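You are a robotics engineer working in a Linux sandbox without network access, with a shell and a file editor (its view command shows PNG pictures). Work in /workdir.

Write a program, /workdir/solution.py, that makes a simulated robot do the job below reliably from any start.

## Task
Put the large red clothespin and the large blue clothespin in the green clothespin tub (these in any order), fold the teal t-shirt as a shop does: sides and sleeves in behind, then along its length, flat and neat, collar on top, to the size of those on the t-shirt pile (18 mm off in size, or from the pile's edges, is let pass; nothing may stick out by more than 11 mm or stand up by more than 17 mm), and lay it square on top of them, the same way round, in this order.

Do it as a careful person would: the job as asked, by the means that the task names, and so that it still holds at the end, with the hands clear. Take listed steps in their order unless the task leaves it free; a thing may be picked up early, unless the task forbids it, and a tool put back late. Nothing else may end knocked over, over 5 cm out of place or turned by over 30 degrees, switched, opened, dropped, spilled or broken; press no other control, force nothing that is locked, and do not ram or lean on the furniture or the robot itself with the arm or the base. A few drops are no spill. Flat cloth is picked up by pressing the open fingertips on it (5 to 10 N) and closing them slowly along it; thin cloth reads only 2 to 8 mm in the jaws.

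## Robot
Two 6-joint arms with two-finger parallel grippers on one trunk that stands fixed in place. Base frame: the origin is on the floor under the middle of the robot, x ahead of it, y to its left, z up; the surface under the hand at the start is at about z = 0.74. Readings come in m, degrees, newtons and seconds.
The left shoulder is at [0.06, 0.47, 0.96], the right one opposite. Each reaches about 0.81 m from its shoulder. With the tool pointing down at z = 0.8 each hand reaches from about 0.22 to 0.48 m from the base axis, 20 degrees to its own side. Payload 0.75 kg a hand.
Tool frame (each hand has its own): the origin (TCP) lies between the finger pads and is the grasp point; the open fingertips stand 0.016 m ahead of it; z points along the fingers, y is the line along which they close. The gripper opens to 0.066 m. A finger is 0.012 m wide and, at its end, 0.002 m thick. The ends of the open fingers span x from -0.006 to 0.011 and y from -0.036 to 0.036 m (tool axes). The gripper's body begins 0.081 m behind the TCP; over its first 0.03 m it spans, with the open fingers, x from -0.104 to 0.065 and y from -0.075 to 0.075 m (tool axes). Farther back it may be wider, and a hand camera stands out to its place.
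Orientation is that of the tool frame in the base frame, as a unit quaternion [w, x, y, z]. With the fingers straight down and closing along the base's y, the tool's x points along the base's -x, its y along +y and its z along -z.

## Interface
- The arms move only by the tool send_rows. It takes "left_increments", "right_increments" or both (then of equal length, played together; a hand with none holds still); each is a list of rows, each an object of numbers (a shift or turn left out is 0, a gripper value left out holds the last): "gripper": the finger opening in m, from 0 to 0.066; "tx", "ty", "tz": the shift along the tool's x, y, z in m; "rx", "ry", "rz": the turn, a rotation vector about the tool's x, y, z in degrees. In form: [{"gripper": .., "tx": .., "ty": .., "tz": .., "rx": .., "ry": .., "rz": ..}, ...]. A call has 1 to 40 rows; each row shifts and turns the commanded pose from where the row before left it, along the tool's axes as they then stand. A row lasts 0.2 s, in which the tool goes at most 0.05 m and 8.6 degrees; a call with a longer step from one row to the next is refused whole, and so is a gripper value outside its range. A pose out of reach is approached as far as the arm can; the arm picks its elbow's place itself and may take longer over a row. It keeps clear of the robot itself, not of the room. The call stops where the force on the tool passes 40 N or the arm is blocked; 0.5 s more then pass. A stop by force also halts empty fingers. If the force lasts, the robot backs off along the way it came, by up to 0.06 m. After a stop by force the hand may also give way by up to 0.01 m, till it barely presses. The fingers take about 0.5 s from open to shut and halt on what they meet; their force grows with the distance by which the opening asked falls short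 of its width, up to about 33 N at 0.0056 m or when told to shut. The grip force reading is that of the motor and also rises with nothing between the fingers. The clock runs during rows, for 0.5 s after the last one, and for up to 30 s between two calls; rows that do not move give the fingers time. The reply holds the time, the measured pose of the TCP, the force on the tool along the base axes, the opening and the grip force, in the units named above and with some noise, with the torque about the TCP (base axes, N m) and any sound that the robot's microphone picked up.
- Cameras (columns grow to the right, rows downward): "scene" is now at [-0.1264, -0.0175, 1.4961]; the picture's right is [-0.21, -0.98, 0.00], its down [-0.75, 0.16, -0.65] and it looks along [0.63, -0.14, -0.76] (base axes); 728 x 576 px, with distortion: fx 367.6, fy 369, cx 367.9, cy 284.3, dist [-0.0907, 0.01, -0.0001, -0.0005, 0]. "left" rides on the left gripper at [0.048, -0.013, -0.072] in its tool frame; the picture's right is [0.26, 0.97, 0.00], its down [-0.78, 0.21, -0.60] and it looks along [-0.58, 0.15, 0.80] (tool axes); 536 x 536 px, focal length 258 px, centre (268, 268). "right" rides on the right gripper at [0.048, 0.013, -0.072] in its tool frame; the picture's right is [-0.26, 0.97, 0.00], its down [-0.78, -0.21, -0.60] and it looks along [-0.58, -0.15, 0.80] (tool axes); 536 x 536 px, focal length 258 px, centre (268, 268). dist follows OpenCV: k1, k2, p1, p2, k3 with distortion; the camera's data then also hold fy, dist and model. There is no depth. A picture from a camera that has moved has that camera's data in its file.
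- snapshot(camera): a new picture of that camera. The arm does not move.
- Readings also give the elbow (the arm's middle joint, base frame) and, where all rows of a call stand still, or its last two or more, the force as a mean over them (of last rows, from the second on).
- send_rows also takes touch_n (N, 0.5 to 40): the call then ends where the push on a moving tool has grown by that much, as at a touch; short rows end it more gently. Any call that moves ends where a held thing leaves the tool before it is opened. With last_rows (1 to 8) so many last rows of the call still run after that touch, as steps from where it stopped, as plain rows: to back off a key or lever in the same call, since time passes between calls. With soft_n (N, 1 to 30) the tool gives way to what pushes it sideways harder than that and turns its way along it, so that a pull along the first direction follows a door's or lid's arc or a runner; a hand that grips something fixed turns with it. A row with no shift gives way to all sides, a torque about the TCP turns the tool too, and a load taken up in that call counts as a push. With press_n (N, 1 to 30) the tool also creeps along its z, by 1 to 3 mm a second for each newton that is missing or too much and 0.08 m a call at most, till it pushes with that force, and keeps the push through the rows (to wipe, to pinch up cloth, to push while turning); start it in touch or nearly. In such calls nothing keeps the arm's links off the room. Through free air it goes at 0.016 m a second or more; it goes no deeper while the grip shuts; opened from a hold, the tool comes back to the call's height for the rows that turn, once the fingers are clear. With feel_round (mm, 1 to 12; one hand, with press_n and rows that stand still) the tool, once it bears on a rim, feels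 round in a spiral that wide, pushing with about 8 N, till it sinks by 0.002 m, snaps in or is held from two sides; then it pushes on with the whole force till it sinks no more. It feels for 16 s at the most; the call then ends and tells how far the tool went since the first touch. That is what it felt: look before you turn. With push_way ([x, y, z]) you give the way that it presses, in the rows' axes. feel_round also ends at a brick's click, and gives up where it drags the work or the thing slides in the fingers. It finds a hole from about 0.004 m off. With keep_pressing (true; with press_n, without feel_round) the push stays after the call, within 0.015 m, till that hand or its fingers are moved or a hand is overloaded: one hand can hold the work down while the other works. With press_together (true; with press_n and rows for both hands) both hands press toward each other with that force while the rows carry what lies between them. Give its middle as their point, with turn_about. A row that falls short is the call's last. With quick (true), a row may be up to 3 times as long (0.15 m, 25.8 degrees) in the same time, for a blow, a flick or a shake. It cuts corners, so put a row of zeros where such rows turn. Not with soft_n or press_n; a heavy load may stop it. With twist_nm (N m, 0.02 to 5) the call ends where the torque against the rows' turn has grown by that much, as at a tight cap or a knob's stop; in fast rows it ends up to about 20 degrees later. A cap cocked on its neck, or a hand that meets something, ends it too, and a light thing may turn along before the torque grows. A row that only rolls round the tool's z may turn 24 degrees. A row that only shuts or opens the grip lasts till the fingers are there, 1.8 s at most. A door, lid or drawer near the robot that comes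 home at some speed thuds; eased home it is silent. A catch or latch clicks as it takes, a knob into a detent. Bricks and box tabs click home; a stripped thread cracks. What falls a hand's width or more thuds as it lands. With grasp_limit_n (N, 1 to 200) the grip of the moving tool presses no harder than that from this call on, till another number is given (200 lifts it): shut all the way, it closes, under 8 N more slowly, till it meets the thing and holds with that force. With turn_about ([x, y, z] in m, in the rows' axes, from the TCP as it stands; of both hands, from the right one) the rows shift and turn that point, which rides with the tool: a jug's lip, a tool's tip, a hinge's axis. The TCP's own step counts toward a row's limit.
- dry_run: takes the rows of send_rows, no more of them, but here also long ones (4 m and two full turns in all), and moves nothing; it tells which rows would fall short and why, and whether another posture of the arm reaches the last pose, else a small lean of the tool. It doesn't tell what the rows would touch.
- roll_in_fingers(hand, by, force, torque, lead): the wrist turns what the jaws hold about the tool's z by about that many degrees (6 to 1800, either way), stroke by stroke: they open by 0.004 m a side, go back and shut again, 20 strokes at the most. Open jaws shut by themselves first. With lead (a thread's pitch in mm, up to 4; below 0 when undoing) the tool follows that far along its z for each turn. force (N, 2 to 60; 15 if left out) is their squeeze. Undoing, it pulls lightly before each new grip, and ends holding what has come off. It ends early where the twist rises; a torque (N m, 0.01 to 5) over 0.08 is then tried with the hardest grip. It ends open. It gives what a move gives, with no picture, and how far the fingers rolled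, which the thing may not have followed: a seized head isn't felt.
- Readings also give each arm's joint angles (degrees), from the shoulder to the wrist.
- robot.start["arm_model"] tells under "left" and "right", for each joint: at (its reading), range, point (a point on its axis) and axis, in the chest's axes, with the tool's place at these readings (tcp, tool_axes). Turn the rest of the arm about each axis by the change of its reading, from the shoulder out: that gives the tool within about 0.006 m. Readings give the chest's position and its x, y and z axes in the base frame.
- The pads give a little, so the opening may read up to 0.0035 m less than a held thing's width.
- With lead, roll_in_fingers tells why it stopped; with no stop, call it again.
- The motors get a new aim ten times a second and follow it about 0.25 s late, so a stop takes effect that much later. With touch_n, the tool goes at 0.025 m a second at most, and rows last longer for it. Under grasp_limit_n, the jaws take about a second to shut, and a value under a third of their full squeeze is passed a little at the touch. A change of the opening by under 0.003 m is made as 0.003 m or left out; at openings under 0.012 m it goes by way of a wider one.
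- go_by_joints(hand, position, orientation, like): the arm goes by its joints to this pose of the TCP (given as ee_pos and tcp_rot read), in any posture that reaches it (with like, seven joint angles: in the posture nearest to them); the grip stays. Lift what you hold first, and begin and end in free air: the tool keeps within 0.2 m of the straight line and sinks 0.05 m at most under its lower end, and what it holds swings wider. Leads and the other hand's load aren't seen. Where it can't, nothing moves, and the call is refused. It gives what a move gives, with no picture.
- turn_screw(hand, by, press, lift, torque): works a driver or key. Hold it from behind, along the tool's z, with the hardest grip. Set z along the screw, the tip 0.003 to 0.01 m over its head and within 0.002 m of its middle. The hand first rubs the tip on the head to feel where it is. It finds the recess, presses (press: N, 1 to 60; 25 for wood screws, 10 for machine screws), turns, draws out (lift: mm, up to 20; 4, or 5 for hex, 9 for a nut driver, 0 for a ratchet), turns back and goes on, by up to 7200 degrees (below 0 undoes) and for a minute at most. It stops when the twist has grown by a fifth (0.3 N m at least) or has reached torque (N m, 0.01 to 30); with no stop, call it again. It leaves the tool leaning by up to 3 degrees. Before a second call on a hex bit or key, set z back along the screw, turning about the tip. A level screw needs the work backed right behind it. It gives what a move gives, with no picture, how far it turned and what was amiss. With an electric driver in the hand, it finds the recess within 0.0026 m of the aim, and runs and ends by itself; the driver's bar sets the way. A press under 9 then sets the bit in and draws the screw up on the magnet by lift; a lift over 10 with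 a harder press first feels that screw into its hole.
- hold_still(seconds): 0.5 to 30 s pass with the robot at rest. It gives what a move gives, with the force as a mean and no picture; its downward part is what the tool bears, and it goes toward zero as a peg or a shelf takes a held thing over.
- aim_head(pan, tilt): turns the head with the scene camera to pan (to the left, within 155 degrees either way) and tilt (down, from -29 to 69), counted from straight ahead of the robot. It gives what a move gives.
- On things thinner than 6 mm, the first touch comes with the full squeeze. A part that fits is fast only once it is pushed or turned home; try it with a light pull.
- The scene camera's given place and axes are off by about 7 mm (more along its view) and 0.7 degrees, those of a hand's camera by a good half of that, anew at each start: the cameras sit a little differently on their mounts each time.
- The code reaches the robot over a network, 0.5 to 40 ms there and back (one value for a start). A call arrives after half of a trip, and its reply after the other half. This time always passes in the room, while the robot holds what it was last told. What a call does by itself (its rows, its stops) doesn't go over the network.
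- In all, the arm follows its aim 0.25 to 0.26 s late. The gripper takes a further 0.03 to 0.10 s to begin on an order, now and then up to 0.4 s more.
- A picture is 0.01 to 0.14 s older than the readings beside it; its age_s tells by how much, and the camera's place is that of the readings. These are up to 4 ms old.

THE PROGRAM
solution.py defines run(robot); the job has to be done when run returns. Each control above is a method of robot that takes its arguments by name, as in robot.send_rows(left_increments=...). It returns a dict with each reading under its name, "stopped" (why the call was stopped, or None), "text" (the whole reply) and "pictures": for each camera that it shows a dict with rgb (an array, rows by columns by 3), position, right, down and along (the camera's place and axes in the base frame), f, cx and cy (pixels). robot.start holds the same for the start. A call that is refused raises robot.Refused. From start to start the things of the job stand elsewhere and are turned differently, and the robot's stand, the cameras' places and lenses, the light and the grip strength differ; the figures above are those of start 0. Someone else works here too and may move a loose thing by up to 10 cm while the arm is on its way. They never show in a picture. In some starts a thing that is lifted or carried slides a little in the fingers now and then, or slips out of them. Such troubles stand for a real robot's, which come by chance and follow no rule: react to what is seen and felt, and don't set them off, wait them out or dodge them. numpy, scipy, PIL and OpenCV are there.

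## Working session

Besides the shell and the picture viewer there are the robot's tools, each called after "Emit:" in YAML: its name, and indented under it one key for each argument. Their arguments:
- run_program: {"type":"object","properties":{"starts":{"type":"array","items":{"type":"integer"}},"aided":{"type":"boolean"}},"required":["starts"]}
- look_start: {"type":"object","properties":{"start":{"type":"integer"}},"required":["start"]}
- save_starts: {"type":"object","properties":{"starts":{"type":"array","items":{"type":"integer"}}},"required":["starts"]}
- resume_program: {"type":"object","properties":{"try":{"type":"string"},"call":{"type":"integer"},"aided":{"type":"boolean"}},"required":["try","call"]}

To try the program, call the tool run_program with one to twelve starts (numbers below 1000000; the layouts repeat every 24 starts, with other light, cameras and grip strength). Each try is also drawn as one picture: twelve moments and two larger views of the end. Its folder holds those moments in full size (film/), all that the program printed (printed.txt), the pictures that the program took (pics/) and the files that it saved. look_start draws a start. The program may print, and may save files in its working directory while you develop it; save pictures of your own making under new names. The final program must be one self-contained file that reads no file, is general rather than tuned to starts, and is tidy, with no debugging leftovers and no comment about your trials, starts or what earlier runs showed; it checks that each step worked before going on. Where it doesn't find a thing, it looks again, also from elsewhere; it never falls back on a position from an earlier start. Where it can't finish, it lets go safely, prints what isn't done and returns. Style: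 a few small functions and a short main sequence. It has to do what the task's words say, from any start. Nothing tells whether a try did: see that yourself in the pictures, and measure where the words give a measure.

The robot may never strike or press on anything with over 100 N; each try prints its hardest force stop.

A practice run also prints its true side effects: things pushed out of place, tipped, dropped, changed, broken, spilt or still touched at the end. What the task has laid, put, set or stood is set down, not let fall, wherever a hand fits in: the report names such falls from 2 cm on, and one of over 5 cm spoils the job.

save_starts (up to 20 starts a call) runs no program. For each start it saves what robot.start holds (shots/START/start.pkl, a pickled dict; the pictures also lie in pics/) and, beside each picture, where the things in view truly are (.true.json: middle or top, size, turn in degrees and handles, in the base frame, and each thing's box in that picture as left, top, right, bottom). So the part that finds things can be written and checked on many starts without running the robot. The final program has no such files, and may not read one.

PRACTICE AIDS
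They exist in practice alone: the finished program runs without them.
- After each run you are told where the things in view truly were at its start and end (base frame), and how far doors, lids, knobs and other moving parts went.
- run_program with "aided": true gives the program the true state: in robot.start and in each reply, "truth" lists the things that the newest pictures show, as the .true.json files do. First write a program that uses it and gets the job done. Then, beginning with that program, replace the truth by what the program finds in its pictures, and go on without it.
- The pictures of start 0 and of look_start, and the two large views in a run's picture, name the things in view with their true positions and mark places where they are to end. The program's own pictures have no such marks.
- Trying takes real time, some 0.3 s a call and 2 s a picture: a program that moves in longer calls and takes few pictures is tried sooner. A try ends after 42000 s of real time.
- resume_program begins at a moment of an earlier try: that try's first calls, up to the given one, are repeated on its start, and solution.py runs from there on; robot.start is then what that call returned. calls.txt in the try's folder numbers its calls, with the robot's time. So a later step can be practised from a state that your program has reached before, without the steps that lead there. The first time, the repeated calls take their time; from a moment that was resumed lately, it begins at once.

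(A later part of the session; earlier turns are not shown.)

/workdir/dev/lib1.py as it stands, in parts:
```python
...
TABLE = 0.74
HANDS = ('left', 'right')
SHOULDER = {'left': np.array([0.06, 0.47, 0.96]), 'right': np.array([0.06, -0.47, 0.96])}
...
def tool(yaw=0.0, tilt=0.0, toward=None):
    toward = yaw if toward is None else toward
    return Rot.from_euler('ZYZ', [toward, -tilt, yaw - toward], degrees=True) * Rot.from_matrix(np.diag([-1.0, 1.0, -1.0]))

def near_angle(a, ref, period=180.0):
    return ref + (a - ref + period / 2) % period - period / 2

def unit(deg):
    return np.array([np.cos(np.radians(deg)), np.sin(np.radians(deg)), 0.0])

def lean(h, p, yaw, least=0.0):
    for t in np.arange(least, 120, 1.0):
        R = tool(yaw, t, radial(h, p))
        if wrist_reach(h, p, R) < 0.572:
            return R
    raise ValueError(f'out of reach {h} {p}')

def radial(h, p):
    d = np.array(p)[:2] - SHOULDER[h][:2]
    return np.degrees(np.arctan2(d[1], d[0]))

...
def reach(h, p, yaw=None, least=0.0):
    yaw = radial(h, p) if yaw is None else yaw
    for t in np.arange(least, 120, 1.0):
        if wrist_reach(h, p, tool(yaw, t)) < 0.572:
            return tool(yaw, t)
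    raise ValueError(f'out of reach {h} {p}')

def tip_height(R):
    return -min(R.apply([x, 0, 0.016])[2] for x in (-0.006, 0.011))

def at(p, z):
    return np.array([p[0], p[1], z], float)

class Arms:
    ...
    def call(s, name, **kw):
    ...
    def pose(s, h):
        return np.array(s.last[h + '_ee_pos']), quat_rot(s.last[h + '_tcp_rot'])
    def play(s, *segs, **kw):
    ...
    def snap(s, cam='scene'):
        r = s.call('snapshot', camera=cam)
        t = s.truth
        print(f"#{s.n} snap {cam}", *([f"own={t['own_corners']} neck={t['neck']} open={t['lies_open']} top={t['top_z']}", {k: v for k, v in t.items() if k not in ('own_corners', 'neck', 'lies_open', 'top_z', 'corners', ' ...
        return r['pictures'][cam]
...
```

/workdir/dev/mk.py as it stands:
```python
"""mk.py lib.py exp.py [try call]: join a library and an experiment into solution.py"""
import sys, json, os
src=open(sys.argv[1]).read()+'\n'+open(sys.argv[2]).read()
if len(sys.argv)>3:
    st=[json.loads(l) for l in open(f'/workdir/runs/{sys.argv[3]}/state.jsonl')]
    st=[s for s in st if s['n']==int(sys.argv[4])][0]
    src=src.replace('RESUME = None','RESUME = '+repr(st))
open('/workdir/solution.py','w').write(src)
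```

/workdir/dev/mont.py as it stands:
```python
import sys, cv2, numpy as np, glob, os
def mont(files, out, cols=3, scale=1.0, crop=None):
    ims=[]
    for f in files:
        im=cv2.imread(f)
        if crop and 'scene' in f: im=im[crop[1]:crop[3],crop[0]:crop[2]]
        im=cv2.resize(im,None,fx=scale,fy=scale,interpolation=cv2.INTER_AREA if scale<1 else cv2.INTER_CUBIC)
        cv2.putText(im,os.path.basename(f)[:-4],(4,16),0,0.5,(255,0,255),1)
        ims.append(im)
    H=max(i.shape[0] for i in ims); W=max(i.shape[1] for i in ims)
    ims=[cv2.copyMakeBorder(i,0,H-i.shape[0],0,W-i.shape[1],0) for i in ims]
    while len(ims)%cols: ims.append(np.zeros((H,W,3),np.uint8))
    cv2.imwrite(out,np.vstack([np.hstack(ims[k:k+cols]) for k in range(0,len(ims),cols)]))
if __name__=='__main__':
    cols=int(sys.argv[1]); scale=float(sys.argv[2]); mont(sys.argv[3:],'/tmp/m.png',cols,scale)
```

View /tmp/m.png

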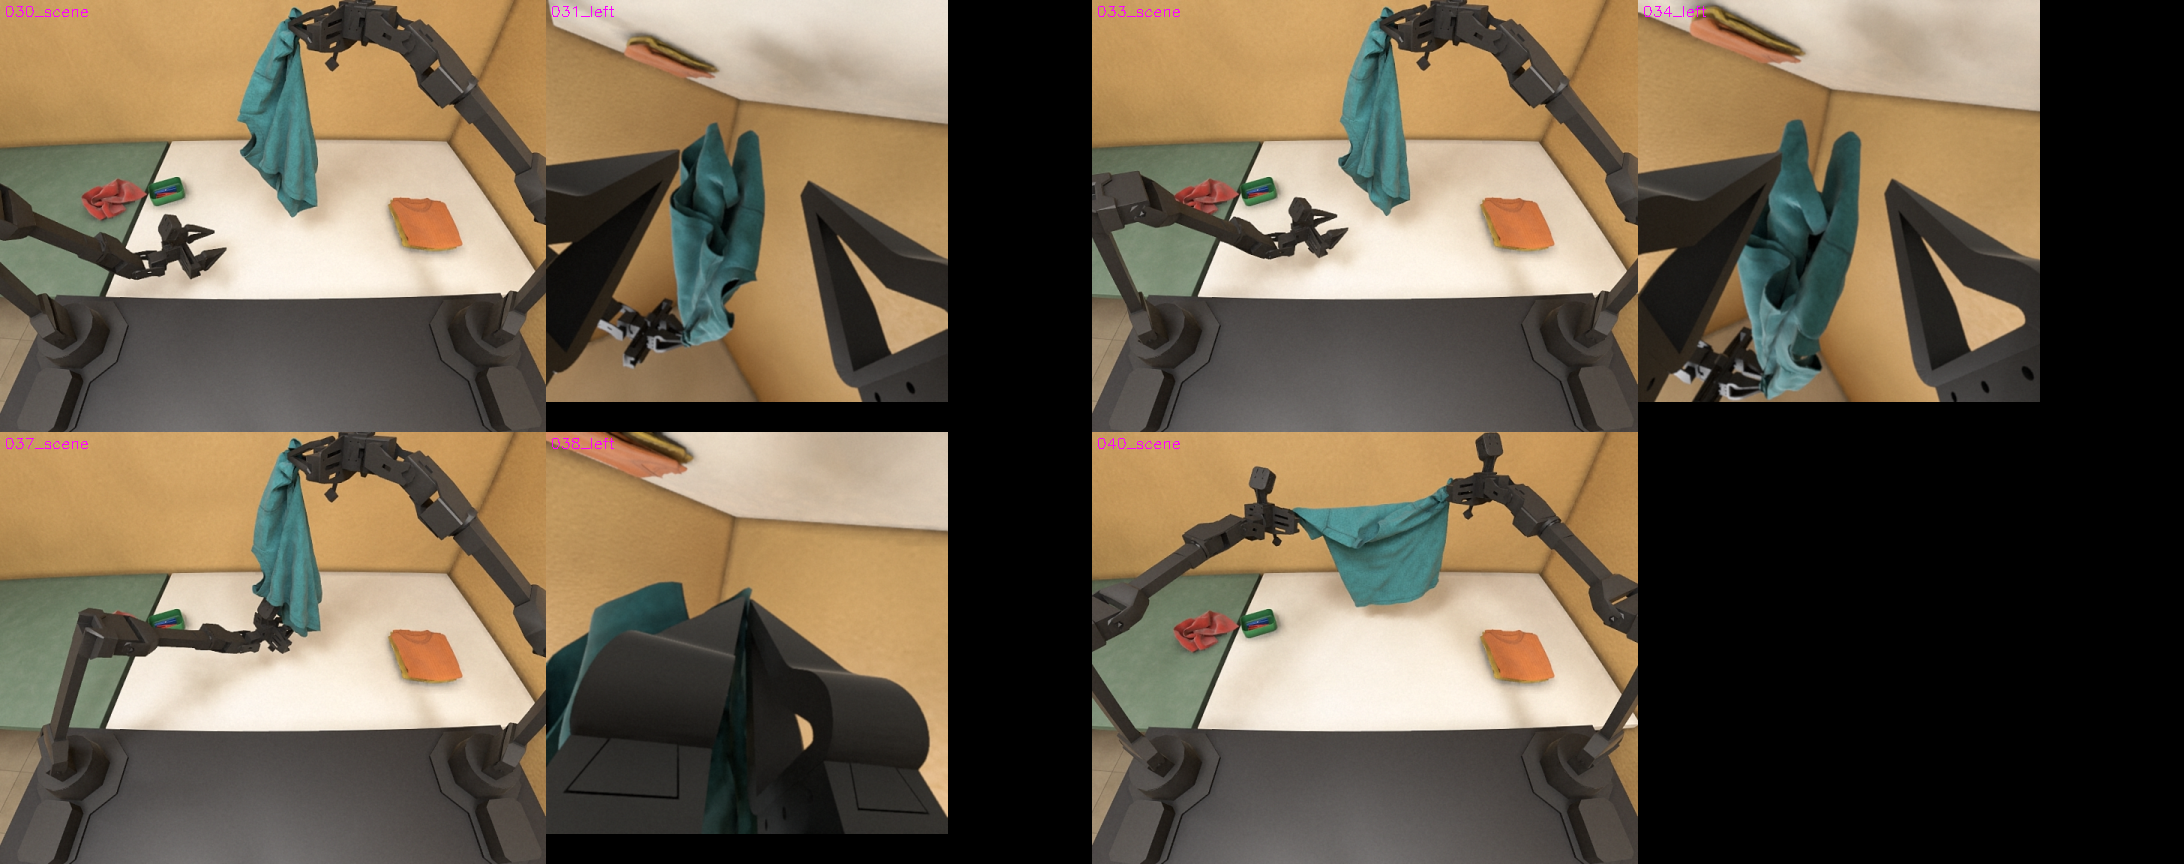

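```bash
cd /workdir; cat >> dev/lib1.py <<'EOF'

def wrist_angles(h, p, R):
    w = np.array(p) - R.apply([0, 0, 0.2]) - SHOULDER[h]
    d = np.linalg.norm(w); yaw = np.degrees(np.arctan2(w[1], w[0]))
    el = np.degrees(np.arctan2(w[2], np.hypot(w[0], w[1])) - np.arccos(np.clip((d * d + 0.09 - 0.3058 ** 2) / (0.6 * d), -1, 1)))
    a = (tool(yaw, 90 + el).inv() * R).as_euler('ZYZ', degrees=True)
    return round(d, 3), np.round(a).astype(int)
EOF
cat > dev/e.py <<'EOF'
def clear_table(A, T):
    tub, tyaw = np.array(T['peg tub']['top']), T['peg tub']['yaw']
    A.call('aim_head', pan=0, tilt=46)
    A.play(dict(right=([0.30, -0.45, 1.05], tool(0))))
    for k, name in enumerate(['large red clothespin', 'large blue clothespin']):
        p = at(T[name]['centre'], 0.76)
        R = lean('left', p, near_angle(T[name]['yaw'], radial('left', p)))
        A.play(dict(left=(at(p, 0.86), R), left_grip=0.05), dict(left=at(p, 0.79)), dict(left=at(p, 0.757), step=0.015), dict(left_grip=0.0))
        yaw = near_angle(tyaw, radial('left', tub))
        q = tub + unit(yaw + 90) * (0.016 if k else -0.016)
        R = lean('left', at(q, 0.76), yaw)
        A.play(dict(left=at(p, 0.84)), dict(left=(at(q, 0.84), R)), dict(left=at(q, 0.763), step=0.02), dict(left_grip=0.028), dict(left=at(q, 0.85)))
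    q = tub + unit(yaw + 90) * 0.048
    A.play(dict(left=at(q, 0.85), left_grip=0.035), dict(left=at(q, 0.777), step=0.02), dict(left_grip=0.0))
    q2 = np.array([0.70, 0.47, 0.79])
    R2 = lean('left', q2, yaw)
    A.play(dict(left=at(q, 0.79)), dict(left=(q2, R2), step=0.03), dict(left=at(q2, 0.777)), dict(left_grip=0.035), dict(left=at(q2, 0.87) - [0.03, 0, 0]))
    A.play(dict(left=([0.40, 0.35, 1.0], tool(-30)), left_grip=0.066))

def pinch(A, pts, mode, opening=0.05, press=0.012):
    low = {h: at(p, TABLE + tip_height(R)) for h, (p, R) in pts.items()}
    A.play({**{h: (low[h] + [0, 0, 0.09], R) for h, (p, R) in pts.items()}, **{h + '_grip': opening for h in pts}}, {h: low[h] + [0, 0, 0.025] for h in pts})
    aim = {h: at(A.cmd[h][0] + (low[h] - A.pose(h)[0]), low[h][2] - press) for h in pts}
    if mode == 0:
        A.play({**aim, 'step': 0.02}, {h + '_grip': 0.0 for h in pts})
    else:
        A.play({**{h: aim[h] + [0, 0, 0.003] for h in pts}, 'step': 0.02}, {**{h: aim[h] - [0, 0, 0.003] for h in pts}, **{h + '_grip': 0.014 for h in pts}, 'rows': 3}, {**aim, **{h + '_grip': 0.0 for h in pts}})

def both(x, half, z, least=0, y=0.0):
    g = {}
    for h, s in (('left', 1), ('right', -1)):
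        p = np.array([x, y + s * half, z]); g[h] = (p, reach(h, p, least=least))
    return g

def park(A):
    A.play({h: A.cmd[h][0] + [0, 0, 0.08] for h in HANDS}, dict(left=([0.33, 0.50, 1.0], tool(0)), right=([0.33, -0.50, 1.0], tool(0))))

def run(robot):
    A = Arms(robot)
    T = {t['name']: t for t in robot.start['truth']}
    V = {0.553: 0, 0.554: 1, 0.544: 2}[T['peg tub']['top'][0]]
    print('variant', V, time.time())
    clear_table(A, T)
    A.snap()
    p = at(A.truth['own_corners'][2], 0.76); c = at(A.truth['centre'], 0.76)
    p += (c - p) / np.linalg.norm(c - p) * 0.012
    pinch(A, {'right': (p, reach('right', p, least=10))}, V % 2)
    q = [0.45, -0.05, 1.0]; q2 = [0.42, -0.03, 1.38]
    A.play(dict(right=(q, reach('right', q, least=30)), left=([0.42, 0.30, 0.96], tool(-75, 30))), dict(right=(q2, reach('right', q2, least=70)), left=([0.45, 0.15, 0.92], tool(-90, 80))), dict(rows=2))
    A.snap(); A.snap('left')
    p = np.array(A.truth['own_corners'][0 if V == 2 else 3]) + [0, 0, 0.018]
    A.play(dict(left=p + [0, 0.06, 0], left_grip=0.045), dict(left=p - [0, 0.012, 0], step=0.03), dict(left_grip=0.0))
    A.snap('left')
    d = np.linalg.norm(A.pose('left')[0] - A.pose('right')[0]); print('d', d)
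    v = np.array([0, 0.7, -0.7]) * (d / 2 - 0.03); m = np.array([0.48, 0, 1.19])
    if V == 1:
        A.play(dict(left=(m + v, tool(-70, 55)), right=(m - v, reach('right', m - v, least=60))), both(0.42, d / 2, 1.18, 40), dict(rows=2))
        A.snap()
        A.play({**both(0.66, d / 2, 1.16, 55), 'rows': 2}, dict(rows=1), {**both(0.50, d / 2, 0.88, 20), 'step': 0.145}, {**both(0.29, d / 2, 0.785), 'step': 0.08}, quick=True)
    else:
        A.play(dict(left=(m + v, tool(-70, 55)), right=(m - v, reach('right', m - v, least=60))), both(0.70, d / 2, 1.16), dict(rows=2))
        A.snap()
        A.play(both(0.58, d / 2, 1.02, 20), both(0.42, d / 2, 0.86), both(0.28, d / 2, 0.785))
    A.snap()
    A.play(dict(left_grip=0.04, right_grip=0.04))
    park(A)
    A.snap()
    print(time.time())
EOF
python3 dev/mk.py dev/lib1.py dev/e.py; cd dev; python3 -c "
exec(open('../solution.py').read())
for h,p,R in [('left',[0.40,0.35,1.0],tool(-30)),('left',[0.42, 0.30, 0.96], tool(-75, 30)),('left',[0.45, 0.15, 0.92], tool(-90, 80)),('left',[0.48,-0.04,0.92],tool(-90,80)),('left',[0.48,0.14,1.05],tool(-70,55)),('left',[0.3026,0.3471,1.0494],tool(0))]+[('left',*both(*a)['left']) for a in [(0.42,0.23,1.18,40),(0.66,0.23,1.16,55),(0.5,0.23,0.88,20),(0.29,0.23,0.785),(0.7,0.23,1.16),(0.58,0.23,1.02,20)]]:
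    print(p,wrist_angles(h,p,R))
"
```

```text
[0.4, 0.35, 1.0] (np.float64(0.433), array([ 0, 79, 11]))
[0.42, 0.3, 0.96] (np.float64(0.383), array([-33,  55,  79]))
[0.45, 0.15, 0.92] (np.float64(0.409), array([-97,  71, 138]))
[0.48, -0.04, 0.92] (np.float64(0.524), array([-101,   54,  121]))
[0.48, 0.14, 1.05] (np.float64(0.453), array([-55,  44,  75]))
[0.3026, 0.3471, 1.0494] (np.float64(0.397), array([  0,  87, -27]))
[0.42 0.23 1.18] (np.float64(0.481), array([ 0, 63,  0]))
[0.66 0.23 1.16] (np.float64(0.57), array([ 0, 46,  0]))
[0.5  0.23 0.88] (np.float64(0.446), array([ 0, 41,  0]))
[0.29  0.23  0.785] (np.float64(0.333), array([ 0, 37,  0]))
[0.7  0.23 1.16] (np.float64(0.572), array([ 0, 33,  0]))
[0.58 0.23 1.02] (np.float64(0.562), array([ 0, 74,  0]))
```

Emit:
run_program:
  starts: [0,4,5]
  aided: true

```text
start 0: the program ran to its end; ended at 53 s after 24 calls; force stops 0; side effects: none; picture: runs/010_start0/film.png
truly, at the start (base frame, m): large red clothespin middle [0.292, 0.067, 0.748], turned 167.0 degrees; peg tub top [0.553, 0.215, 0.744], turned -64.0 degrees; large blue clothespin middle [0.448, 0.064, 0.748], turned -96.0 degrees; teal t-shirt middle [0.483, -0.173, 0.768], its own corners (two of the hem, then the upper outer ends) [[0.485, -0.216, 0.743], [0.425, -0.2, 0.741], [0.506, -0.033, 0.741], [0.524, -0.251, 0.745]], the middle of its top edge [0.539, -0.223, 0.742], 22% lying open
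truly, at the end (base frame, m): large red clothespin middle [0.645, 0.436, 0.752], turned 103.0 degrees; peg tub top [0.658, 0.439, 0.744], turned -66.0 degrees; large blue clothespin middle [0.668, 0.448, 0.752], turned -66.0 degrees; teal t-shirt middle [0.365, -0.055, 0.746], its own corners (two of the hem, then the upper outer ends) [[0.614, 0.042, 0.743], [0.527, -0.288, 0.747], [0.269, -0.234, 0.771], [0.281, 0.239, 0.742]], the middle of its top edge [0.378, -0.018, 0.746], 69% lying open; folded orange t-shirt middle [0.491, -0.525, 0.771], turned -92.0 degrees; folded yellow t-shirt middle [0.5, -0.524, 0.75], turned -95.0 degrees; green clothespin tub middle [0.658, 0.439, 0.76], turned -66.0 degrees; red shop towel middle [0.623, 0.676, 0.758], its own corners [[0.579, 0.685, 0.741], [0.543, 0.618, 0.755], [0.661, 0.527, 0.742], [0.641, 0.803, 0.741]], 33% lying open
#6 t=17.6 r=15 l pos=[0.563 0.223 0.833] err=[ -4   1 -17] F=[0.3, 0.7, -4.5] w=0.0282 gf=0.1
#7 t=19.9 r=16 l pos=[0.597 0.234 0.778] err=[ 1 -2  1] F=[9.2, -3.9, 3.7] w=0.0022 gf=33.2
#8 t=23.6 r=20 l pos=[0.668 0.465 0.851] err=[ -2  -5 -19] F=[14.1, 0.0, -2.2] w=0.035 gf=0.0
#9 t=25.7 r=22 l pos=[0.404 0.35  0.997] err=[ 4  0 -3] F=[8.2, -2.7, 1.7] w=0.066 gf=0.0
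#10 snap scene own=[[0.485, -0.216, 0.743], [0.425, -0.2, 0.741], [0.506, -0.033, 0.741], [0.524, -0.251, 0.745]] neck=[0.539, -0.223, 0.742] open=0.22 top=0.819 {}
#11 t=29.0 r=27 r pos=[ 0.506 -0.042  0.789] err=[2 2 6] F=[1.6, 1.6, 2.6] w=0.051 gf=0.1
#12 t=35.4 r=123 r pos=[ 0.509 -0.042  0.76 ] err=[ 7  5 14] F=[-2.2, -3.6, 8.7] w=0.0071 gf=16.8
#13 t=39.5 r=169 l pos=[0.449 0.149 0.92 ] err=[-1 -1  0] F=[-7.0, 2.0, 2.9] w=0.066 gf=0.1
#13 t=39.5 r=169 r pos=[ 0.421 -0.034  1.374] err=[ 1 -4 -6] F=[-5.3, -8.5, -9.2] w=0.0067 gf=16.6
#14 snap scene own=[[0.369, -0.095, 0.893], [0.458, 0.047, 1.076], [0.433, -0.014, 1.382], [0.423, -0.032, 0.89]] neck=[0.48, 0.024, 1.126] open=0.1 top=1.399 {}
#15 snap left
#16 t=41.9 r=198 l pos=[ 0.423 -0.044  0.908] err=[ 0 -1  0] F=[-7.6, 5.0, 2.4] w=0.0018 gf=33.1
#17 snap left
d 0.46642979107256877
#18 t=45.5 r=238 l pos=[0.7   0.227 1.154] err=[ 0 -6 -6] F=[-10.7, 3.7, -4.3] w=0.0018 gf=32.8
#18 t=45.5 r=238 r pos=[ 0.698 -0.23   1.154] err=[-1  4 -6] F=[-14.6, -5.0, -5.4] w=0.0065 gf=15.2
#19 snap scene own=[[0.749, 0.081, 0.784], [0.818, -0.157, 0.87], [0.719, -0.218, 1.152], [0.709, 0.218, 1.143]] neck=[0.743, -0.006, 1.033] open=0.18 top=1.173 {}
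#20 t=49.2 r=274 l pos=[0.281 0.231 0.784] err=[ 1 -2 -1] F=[5.1, -4.3, -5.1] w=0.0018 gf=32.8
#20 t=49.2 r=274 r pos=[ 0.283 -0.23   0.784] err=[ 3  3 -1] F=[6.1, 4.8, -4.1] w=0.0064 gf=14.1
#21 snap scene own=[[0.615, 0.042, 0.743], [0.535, -0.29, 0.747], [0.286, -0.222, 0.76], [0.279, 0.236, 0.769]] neck=[0.377, -0.024, 0.746] open=0.67 top=0.796 {}
#22 t=51.0 r=290 l pos=[0.28  0.232 0.783] err=[ 1 -1 -2] F=[3.3, -3.9, -4.5] w=0.0398 gf=0.0
#22 t=51.0 r=290 r pos=[ 0.282 -0.231  0.785] err=[2 2 0] F=[0.8, 2.2, 0.3] w=0.0404 gf=0.2
#23 t=53.5 r=299 l pos=[0.328 0.497 0.998] err=[-2 -3 -2] F=[-6.0, -0.6, -2.8] w=0.0398 gf=0.0
#23 t=53.5 r=299 r pos=[ 0.328 -0.495  0.994] err=[-2  5 -6] F=[-6.0, 2.0, -2.9] w=0.0404 gf=0.1
#24 snap scene own=[[0.614, 0.042, 0.743], [0.527, -0.288, 0.747], [0.269, -0.234, 0.771], [0.281, 0.239, 0.742]] neck=[0.378, -0.018, 0.746] open=0.69 top=0.777 {}
1798773424.6064377

start 4: the program ran to its end; ended at 57 s after 24 calls; force stops 0; side effects: none; picture: runs/010_start4/film.png
truly, at the start (base frame, m): large red clothespin middle [0.302, 0.197, 0.748], turned -70.0 degrees; peg tub top [0.554, 0.218, 0.744], turned -124.0 degrees; large blue clothespin middle [0.381, 0.116, 0.748], turned -107.0 degrees; teal t-shirt middle [0.47, -0.106, 0.768], its own corners (two of the hem, then the upper outer ends) [[0.484, -0.146, 0.743], [0.422, -0.149, 0.741], [0.45, 0.035, 0.741], [0.532, -0.168, 0.745]], the middle of its top edge [0.538, -0.137, 0.742], 22% lying open; green clothespin tub middle [0.554, 0.218, 0.76], turned -124.0 degrees
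truly, at the end (base frame, m): large red clothespin middle [0.748, 0.425, 0.752], turned 59.0 degrees; peg tub top [0.751, 0.438, 0.744], turned -125.0 degrees; large blue clothespin middle [0.721, 0.442, 0.752], turned 57.0 degrees; teal t-shirt middle [0.372, -0.059, 0.746], its own corners (two of the hem, then the upper outer ends) [[0.612, 0.061, 0.747], [0.524, -0.248, 0.742], [0.261, -0.227, 0.766], [0.278, 0.23, 0.746]], the middle of its top edge [0.39, -0.025, 0.746], 68% lying open; folded orange t-shirt middle [0.432, -0.504, 0.771], turned -82.0 degrees; folded yellow t-shirt middle [0.444, -0.494, 0.75], turned -85.0 degrees; red shop towel middle [0.623, 0.726, 0.758], its own corners [[0.579, 0.735, 0.741], [0.543, 0.668, 0.755], [0.661, 0.577, 0.742], [0.641, 0.853, 0.741]], 33% lying open
=0.0154 gf=33.1
#6 t=26.7 r=25 l pos=[0.536 0.225 0.836] err=[ -4  -2 -14] F=[1.0, 0.6, -2.6] w=0.0283 gf=0.0
#7 t=29.0 r=27 l pos=[0.514 0.241 0.782] err=[ 0 -4  5] F=[-0.1, -1.2, 4.3] w=0.0021 gf=33.3
#8 t=32.9 r=31 l pos=[0.67  0.464 0.857] err=[  0  -6 -13] F=[14.5, -0.4, -1.4] w=0.035 gf=0.0
#9 t=35.6 r=34 l pos=[0.402 0.35  0.999] err=[ 2  0 -1] F=[7.1, -3.1, 0.8] w=0.0659 gf=0.0
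#10 snap scene own=[[0.484, -0.146, 0.743], [0.422, -0.149, 0.741], [0.45, 0.035, 0.741], [0.532, -0.168, 0.745]] neck=[0.538, -0.137, 0.742] open=0.22 top=0.819 {}
#11 t=39.0 r=39 r pos=[0.455 0.022 0.791] err=[ 3 -1  7] F=[0.7, 1.1, 2.4] w=0.0494 gf=0.0
#12 t=40.7 r=62 r pos=[0.459 0.026 0.763] err=[10  1 16] F=[-8.1, -10.7, 10.0] w=0.0056 gf=18.1
#13 t=44.8 r=130 l pos=[0.451 0.15  0.924] err=[1 1 4] F=[-4.7, 1.6, 2.2] w=0.0659 gf=0.1
#13 t=44.8 r=130 r pos=[ 0.423 -0.034  1.38 ] err=[ 3 -4  0] F=[-7.9, -10.9, -11.4] w=0.0046 gf=32.6
#14 snap scene own=[[0.401, -0.046, 0.897], [0.386, 0.061, 1.079], [0.42, -0.007, 1.371], [0.446, -0.004, 0.897]] neck=[0.473, 0.053, 1.135] open=0.11 top=1.4 {}
#15 snap left
#16 t=47.0 r=168 l pos=[ 0.446 -0.014  0.916] err=[0 2 1] F=[-7.8, 5.6, 3.0] w=0.0021 gf=33.2
#17 snap left
d 0.4653260684724208
#18 t=49.9 r=204 l pos=[0.421 0.234 1.171] err=[ 1  1 -9] F=[1.0, 0.1, -4.7] w=0.0021 gf=33.3
#18 t=49.9 r=204 r pos=[ 0.42  -0.23   1.179] err=[ 0  3 -1] F=[6.5, 6.2, 4.1] w=0.0046 gf=33.1
#19 snap scene own=[[0.435, 0.086, 0.807], [0.368, -0.226, 0.87], [0.421, -0.215, 1.163], [0.416, 0.231, 1.164]] neck=[0.445, -0.008, 1.049] open=0.15 top=1.192 {}
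#20 t=53.1 r=240 l pos=[0.295 0.231 0.791] err=[ 5 -2  6] F=[1.9, -2.3, 0.2] w=0.0021 gf=32.9
#20 t=53.1 r=240 r pos=[ 0.292 -0.228  0.789] err=[2 4 4] F=[3.6, 3.1, -0.3] w=0.0046 gf=33.1
#21 snap scene own=[[0.613, 0.061, 0.748], [0.524, -0.248, 0.742], [0.283, -0.221, 0.771], [0.288, 0.233, 0.783]] neck=[0.39, -0.025, 0.746] open=0.64 top=0.801 {}
#22 t=54.4 r=253 l pos=[0.293 0.232 0.79 ] err=[3 0 5] F=[2.8, -2.7, 0.5] w=0.0402 gf=0.1
#22 t=54.4 r=253 r pos=[ 0.291 -0.229  0.789] err=[1 4 4] F=[0.8, 1.1, -0.3] w=0.0397 gf=0.0
#23 t=56.7 r=259 l pos=[0.326 0.499 0.995] err=[-4 -1 -5] F=[-3.7, -1.0, -3.1] w=0.0402 gf=0.2
#23 t=56.7 r=259 r pos=[ 0.327 -0.496  0.993] err=[-3  4 -7] F=[-2.2, 0.4, -4.7] w=0.0397 gf=0.0
#24 snap scene own=[[0.612, 0.061, 0.747], [0.524, -0.248, 0.742], [0.261, -0.227, 0.766], [0.278, 0.23, 0.746]] neck=[0.39, -0.025, 0.746] open=0.68 top=0.773 {}
1798773384.6092494

start 5: the program ran to its end; ended at 61 s after 24 calls; force stops 0; side effects: none; picture: runs/010_start5/film.png
truly, at the start (base frame, m): large red clothespin middle [0.282, 0.29, 0.748], turned 41.0 degrees; peg tub top [0.544, 0.256, 0.744], turned -117.0 degrees; large blue clothespin middle [0.383, 0.234, 0.748], turned 91.0 degrees; teal t-shirt middle [0.474, -0.177, 0.768], its own corners (two of the hem, then the upper outer ends) [[0.494, -0.216, 0.743], [0.433, -0.227, 0.741], [0.435, -0.04, 0.741], [0.544, -0.231, 0.745]], the middle of its top edge [0.546, -0.199, 0.742], 22% lying open; green clothespin tub middle [0.544, 0.256, 0.76], turned -117.0 degrees
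truly, at the end (base frame, m): large red clothespin middle [0.755, 0.439, 0.752], turned 73.0 degrees; peg tub top [0.753, 0.451, 0.744], turned -110.0 degrees; large blue clothespin middle [0.721, 0.464, 0.752], turned -113.0 degrees; teal t-shirt middle [0.351, -0.088, 0.747], its own corners (two of the hem, then the upper outer ends) [[0.56, 0.084, 0.742], [0.534, -0.243, 0.742], [0.267, -0.252, 0.768], [0.298, 0.16, 0.752]], the middle of its top edge [0.374, -0.061, 0.746], 64% lying open; folded orange t-shirt middle [0.502, -0.489, 0.771], turned -81.0 degrees; folded yellow t-shirt middle [0.513, -0.476, 0.75], turned -83.0 degrees; red shop towel middle [0.623, 0.726, 0.758], its own corners [[0.579, 0.735, 0.741], [0.543, 0.668, 0.755], [0.661, 0.577, 0.742], [0.641, 0.853, 0.741]], 33% lying open
4 gf=33.0
#6 t=23.7 r=19 l pos=[0.525 0.263 0.837] err=[ -5   0 -13] F=[-0.6, -0.2, -4.6] w=0.0286 gf=0.0
#7 t=26.0 r=21 l pos=[0.504 0.275 0.782] err=[ 3 -3  5] F=[3.4, -1.7, 5.5] w=0.002 gf=33.5
#8 t=30.0 r=26 l pos=[0.67  0.464 0.859] err=[  0  -5 -11] F=[16.2, -1.3, -2.3] w=0.035 gf=0.0
#9 t=32.9 r=28 l pos=[0.403 0.35  0.998] err=[ 3  0 -2] F=[8.8, -3.5, 2.3] w=0.066 gf=0.1
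#10 snap scene own=[[0.494, -0.216, 0.743], [0.433, -0.227, 0.741], [0.435, -0.04, 0.741], [0.544, -0.231, 0.745]] neck=[0.546, -0.199, 0.742] open=0.22 top=0.819 {}
#11 t=36.1 r=33 r pos=[ 0.441 -0.05   0.791] err=[3 1 8] F=[0.8, 2.2, 2.1] w=0.0499 gf=0.0
#12 t=38.5 r=70 r pos=[ 0.444 -0.049  0.762] err=[ 9  4 16] F=[1.7, 0.1, 8.9] w=0.0053 gf=32.8
#13 t=42.6 r=136 l pos=[0.449 0.152 0.92 ] err=[-1  2  0] F=[-6.9, 3.4, 3.7] w=0.066 gf=0.1
#13 t=42.6 r=136 r pos=[ 0.42  -0.036  1.38 ] err=[-1 -6  0] F=[-8.3, -8.4, -11.9] w=0.0053 gf=32.5
#14 snap scene own=[[0.409, -0.116, 0.9], [0.413, 0.038, 1.077], [0.433, -0.021, 1.362], [0.421, -0.015, 0.908]] neck=[0.492, 0.024, 1.145] open=0.1 top=1.394 {}
#15 snap left
#16 t=49.9 r=212 l pos=[ 0.409 -0.125  0.912] err=[ 0  2 -5] F=[-4.3, 5.7, 2.4] w=0.0009 gf=0.8
#17 snap left
d 0.4774238368577757
#18 t=53.6 r=255 l pos=[0.696 0.228 1.155] err=[ -4 -11  -5] F=[-16.1, 4.8, -7.6] w=0.0011 gf=1.6
#18 t=53.6 r=255 r pos=[ 0.694 -0.231  1.155] err=[-6  8 -5] F=[-12.3, -1.8, -4.1] w=0.0051 gf=32.7
#19 snap scene own=[[0.692, 0.129, 0.824], [0.683, -0.197, 0.838], [0.706, -0.224, 1.134], [0.685, 0.247, 1.172]] neck=[0.732, -0.004, 1.054] open=0.16 top=1.18 {}
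#20 t=57.6 r=297 l pos=[0.283 0.238 0.784] err=[ 3  0 -1] F=[6.1, -6.6, -4.1] w=0.0011 gf=1.6
#20 t=57.6 r=297 r pos=[ 0.283 -0.235  0.786] err=[3 3 1] F=[5.0, 6.4, -4.4] w=0.0051 gf=32.8
#21 snap scene own=[[0.584, 0.084, 0.742], [0.525, -0.235, 0.742], [0.274, -0.243, 0.767], [0.296, 0.235, 0.807]] neck=[0.375, -0.031, 0.746] open=0.61 top=0.807 {}
#22 t=59.0 r=310 l pos=[0.283 0.239 0.784] err=[ 3  0 -1] F=[4.7, -5.5, -4.3] w=0.04 gf=0.0
#22 t=59.0 r=310 r pos=[ 0.283 -0.235  0.786] err=[3 3 1] F=[1.0, 1.1, -0.6] w=0.04 gf=0.0
#23 t=61.4 r=320 l pos=[0.326 0.499 0.998] err=[-4 -1 -2] F=[-4.3, -0.8, -4.3] w=0.04 gf=0.0
#23 t=61.4 r=320 r pos=[ 0.324 -0.5    0.994] err=[-6  0 -6] F=[-4.5, 1.6, -4.5] w=0.04 gf=0.0
#24 snap scene own=[[0.56, 0.084, 0.742], [0.534, -0.243, 0.742], [0.267, -0.252, 0.768], [0.298, 0.16, 0.752]] neck=[0.374, -0.061, 0.746] open=0.64 top=0.778 {}
1798773444.979364
```

```bash
cd /workdir; for d in $(ls -d runs/*/ | tail -3); do echo $d; sed -n '1p;12,100p' $d/printed.txt | cut -c1-220; done;  python3 dev/mont.py 6 0.5 $(for d in $(ls -d runs/*/ | tail -3); do ls $d/pics/*.png | grep -v /000_ | tail -6; done)
```

```text
runs/010_start0/
variant 0 1798773124.3505144
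#12 t=35.4 r=123 r pos=[ 0.509 -0.042  0.76 ] err=[ 7  5 14] F=[-2.2, -3.6, 8.7] w=0.0071 gf=16.8
#13 t=39.5 r=169 l pos=[0.449 0.149 0.92 ] err=[-1 -1  0] F=[-7.0, 2.0, 2.9] w=0.066 gf=0.1
#13 t=39.5 r=169 r pos=[ 0.421 -0.034  1.374] err=[ 1 -4 -6] F=[-5.3, -8.5, -9.2] w=0.0067 gf=16.6
#14 snap scene own=[[0.369, -0.095, 0.893], [0.458, 0.047, 1.076], [0.433, -0.014, 1.382], [0.423, -0.032, 0.89]] neck=[0.48, 0.024, 1.126] open=0.1 top=1.399 {}
#15 snap left
#16 t=41.9 r=198 l pos=[ 0.423 -0.044  0.908] err=[ 0 -1  0] F=[-7.6, 5.0, 2.4] w=0.0018 gf=33.1
#17 snap left
d 0.46642979107256877
#18 t=45.5 r=238 l pos=[0.7   0.227 1.154] err=[ 0 -6 -6] F=[-10.7, 3.7, -4.3] w=0.0018 gf=32.8
#18 t=45.5 r=238 r pos=[ 0.698 -0.23   1.154] err=[-1  4 -6] F=[-14.6, -5.0, -5.4] w=0.0065 gf=15.2
#19 snap scene own=[[0.749, 0.081, 0.784], [0.818, -0.157, 0.87], [0.719, -0.218, 1.152], [0.709, 0.218, 1.143]] neck=[0.743, -0.006, 1.033] open=0.18 top=1.173 {}
#20 t=49.2 r=274 l pos=[0.281 0.231 0.784] err=[ 1 -2 -1] F=[5.1, -4.3, -5.1] w=0.0018 gf=32.8
#20 t=49.2 r=274 r pos=[ 0.283 -0.23   0.784] err=[ 3  3 -1] F=[6.1, 4.8, -4.1] w=0.0064 gf=14.1
#21 snap scene own=[[0.615, 0.042, 0.743], [0.535, -0.29, 0.747], [0.286, -0.222, 0.76], [0.279, 0.236, 0.769]] neck=[0.377, -0.024, 0.746] open=0.67 top=0.796 {}
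#22 t=51.0 r=290 l pos=[0.28  0.232 0.783] err=[ 1 -1 -2] F=[3.3, -3.9, -4.5] w=0.0398 gf=0.0
#22 t=51.0 r=290 r pos=[ 0.282 -0.231  0.785] err=[2 2 0] F=[0.8, 2.2, 0.3] w=0.0404 gf=0.2
#23 t=53.5 r=299 l pos=[0.328 0.497 0.998] err=[-2 -3 -2] F=[-6.0, -0.6, -2.8] w=0.0398 gf=0.0
#23 t=53.5 r=299 r pos=[ 0.328 -0.495  0.994] err=[-2  5 -6] F=[-6.0, 2.0, -2.9] w=0.0404 gf=0.1
#24 snap scene own=[[0.614, 0.042, 0.743], [0.527, -0.288, 0.747], [0.269, -0.234, 0.771], [0.281, 0.239, 0.742]] neck=[0.378, -0.018, 0.746] open=0.69 top=0.777 {}
1798773424.6064377
runs/010_start4/
variant 1 1798773124.3253138
#12 t=40.7 r=62 r pos=[0.459 0.026 0.763] err=[10  1 16] F=[-8.1, -10.7, 10.0] w=0.0056 gf=18.1
#13 t=44.8 r=130 l pos=[0.451 0.15  0.924] err=[1 1 4] F=[-4.7, 1.6, 2.2] w=0.0659 gf=0.1
#13 t=44.8 r=130 r pos=[ 0.423 -0.034  1.38 ] err=[ 3 -4  0] F=[-7.9, -10.9, -11.4] w=0.0046 gf=32.6
#14 snap scene own=[[0.401, -0.046, 0.897], [0.386, 0.061, 1.079], [0.42, -0.007, 1.371], [0.446, -0.004, 0.897]] neck=[0.473, 0.053, 1.135] open=0.11 top=1.4 {}
#15 snap left
#16 t=47.0 r=168 l pos=[ 0.446 -0.014  0.916] err=[0 2 1] F=[-7.8, 5.6, 3.0] w=0.0021 gf=33.2
#17 snap left
d 0.4653260684724208
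#18 t=49.9 r=204 l pos=[0.421 0.234 1.171] err=[ 1  1 -9] F=[1.0, 0.1, -4.7] w=0.0021 gf=33.3
#18 t=49.9 r=204 r pos=[ 0.42  -0.23   1.179] err=[ 0  3 -1] F=[6.5, 6.2, 4.1] w=0.0046 gf=33.1
#19 snap scene own=[[0.435, 0.086, 0.807], [0.368, -0.226, 0.87], [0.421, -0.215, 1.163], [0.416, 0.231, 1.164]] neck=[0.445, -0.008, 1.049] open=0.15 top=1.192 {}
#20 t=53.1 r=240 l pos=[0.295 0.231 0.791] err=[ 5 -2  6] F=[1.9, -2.3, 0.2] w=0.0021 gf=32.9
#20 t=53.1 r=240 r pos=[ 0.292 -0.228  0.789] err=[2 4 4] F=[3.6, 3.1, -0.3] w=0.0046 gf=33.1
#21 snap scene own=[[0.613, 0.061, 0.748], [0.524, -0.248, 0.742], [0.283, -0.221, 0.771], [0.288, 0.233, 0.783]] neck=[0.39, -0.025, 0.746] open=0.64 top=0.801 {}
#22 t=54.4 r=253 l pos=[0.293 0.232 0.79 ] err=[3 0 5] F=[2.8, -2.7, 0.5] w=0.0402 gf=0.1
#22 t=54.4 r=253 r pos=[ 0.291 -0.229  0.789] err=[1 4 4] F=[0.8, 1.1, -0.3] w=0.0397 gf=0.0
#23 t=56.7 r=259 l pos=[0.326 0.499 0.995] err=[-4 -1 -5] F=[-3.7, -1.0, -3.1] w=0.0402 gf=0.2
#23 t=56.7 r=259 r pos=[ 0.327 -0.496  0.993] err=[-3  4 -7] F=[-2.2, 0.4, -4.7] w=0.0397 gf=0.0
#24 snap scene own=[[0.612, 0.061, 0.747], [0.524, -0.248, 0.742], [0.261, -0.227, 0.766], [0.278, 0.23, 0.746]] neck=[0.39, -0.025, 0.746] open=0.68 top=0.773 {}
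1798773384.6092494
runs/010_start5/
variant 2 1798773124.3570485
#12 t=38.5 r=70 r pos=[ 0.444 -0.049  0.762] err=[ 9  4 16] F=[1.7, 0.1, 8.9] w=0.0053 gf=32.8
#13 t=42.6 r=136 l pos=[0.449 0.152 0.92 ] err=[-1  2  0] F=[-6.9, 3.4, 3.7] w=0.066 gf=0.1
#13 t=42.6 r=136 r pos=[ 0.42  -0.036  1.38 ] err=[-1 -6  0] F=[-8.3, -8.4, -11.9] w=0.0053 gf=32.5
#14 snap scene own=[[0.409, -0.116, 0.9], [0.413, 0.038, 1.077], [0.433, -0.021, 1.362], [0.421, -0.015, 0.908]] neck=[0.492, 0.024, 1.145] open=0.1 top=1.394 {}
#15 snap left
#16 t=49.9 r=212 l pos=[ 0.409 -0.125  0.912] err=[ 0  2 -5] F=[-4.3, 5.7, 2.4] w=0.0009 gf=0.8
#17 snap left
d 0.4774238368577757
#18 t=53.6 r=255 l pos=[0.696 0.228 1.155] err=[ -4 -11  -5] F=[-16.1, 4.8, -7.6] w=0.0011 gf=1.6
#18 t=53.6 r=255 r pos=[ 0.694 -0.231  1.155] err=[-6  8 -5] F=[-12.3, -1.8, -4.1] w=0.0051 gf=32.7
#19 snap scene own=[[0.692, 0.129, 0.824], [0.683, -0.197, 0.838], [0.706, -0.224, 1.134], [0.685, 0.247, 1.172]] neck=[0.732, -0.004, 1.054] open=0.16 top=1.18 {}
#20 t=57.6 r=297 l pos=[0.283 0.238 0.784] err=[ 3  0 -1] F=[6.1, -6.6, -4.1] w=0.0011 gf=1.6
#20 t=57.6 r=297 r pos=[ 0.283 -0.235  0.786] err=[3 3 1] F=[5.0, 6.4, -4.4] w=0.0051 gf=32.8
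#21 snap scene own=[[0.584, 0.084, 0.742], [0.525, -0.235, 0.742], [0.274, -0.243, 0.767], [0.296, 0.235, 0.807]] neck=[0.375, -0.031, 0.746] open=0.61 top=0.807 {}
#22 t=59.0 r=310 l pos=[0.283 0.239 0.784] err=[ 3  0 -1] F=[4.7, -5.5, -4.3] w=0.04 gf=0.0
#22 t=59.0 r=310 r pos=[ 0.283 -0.235  0.786] err=[3 3 1] F=[1.0, 1.1, -0.6] w=0.04 gf=0.0
#23 t=61.4 r=320 l pos=[0.326 0.499 0.998] err=[-4 -1 -2] F=[-4.3, -0.8, -4.3] w=0.04 gf=0.0
#23 t=61.4 r=320 r pos=[ 0.324 -0.5    0.994] err=[-6  0 -6] F=[-4.5, 1.6, -4.5] w=0.04 gf=0.0
#24 snap scene own=[[0.56, 0.084, 0.742], [0.534, -0.243, 0.742], [0.267, -0.252, 0.768], [0.298, 0.16, 0.752]] neck=[0.374, -0.061, 0.746] open=0.64 top=0.778 {}
1798773444.979364
```

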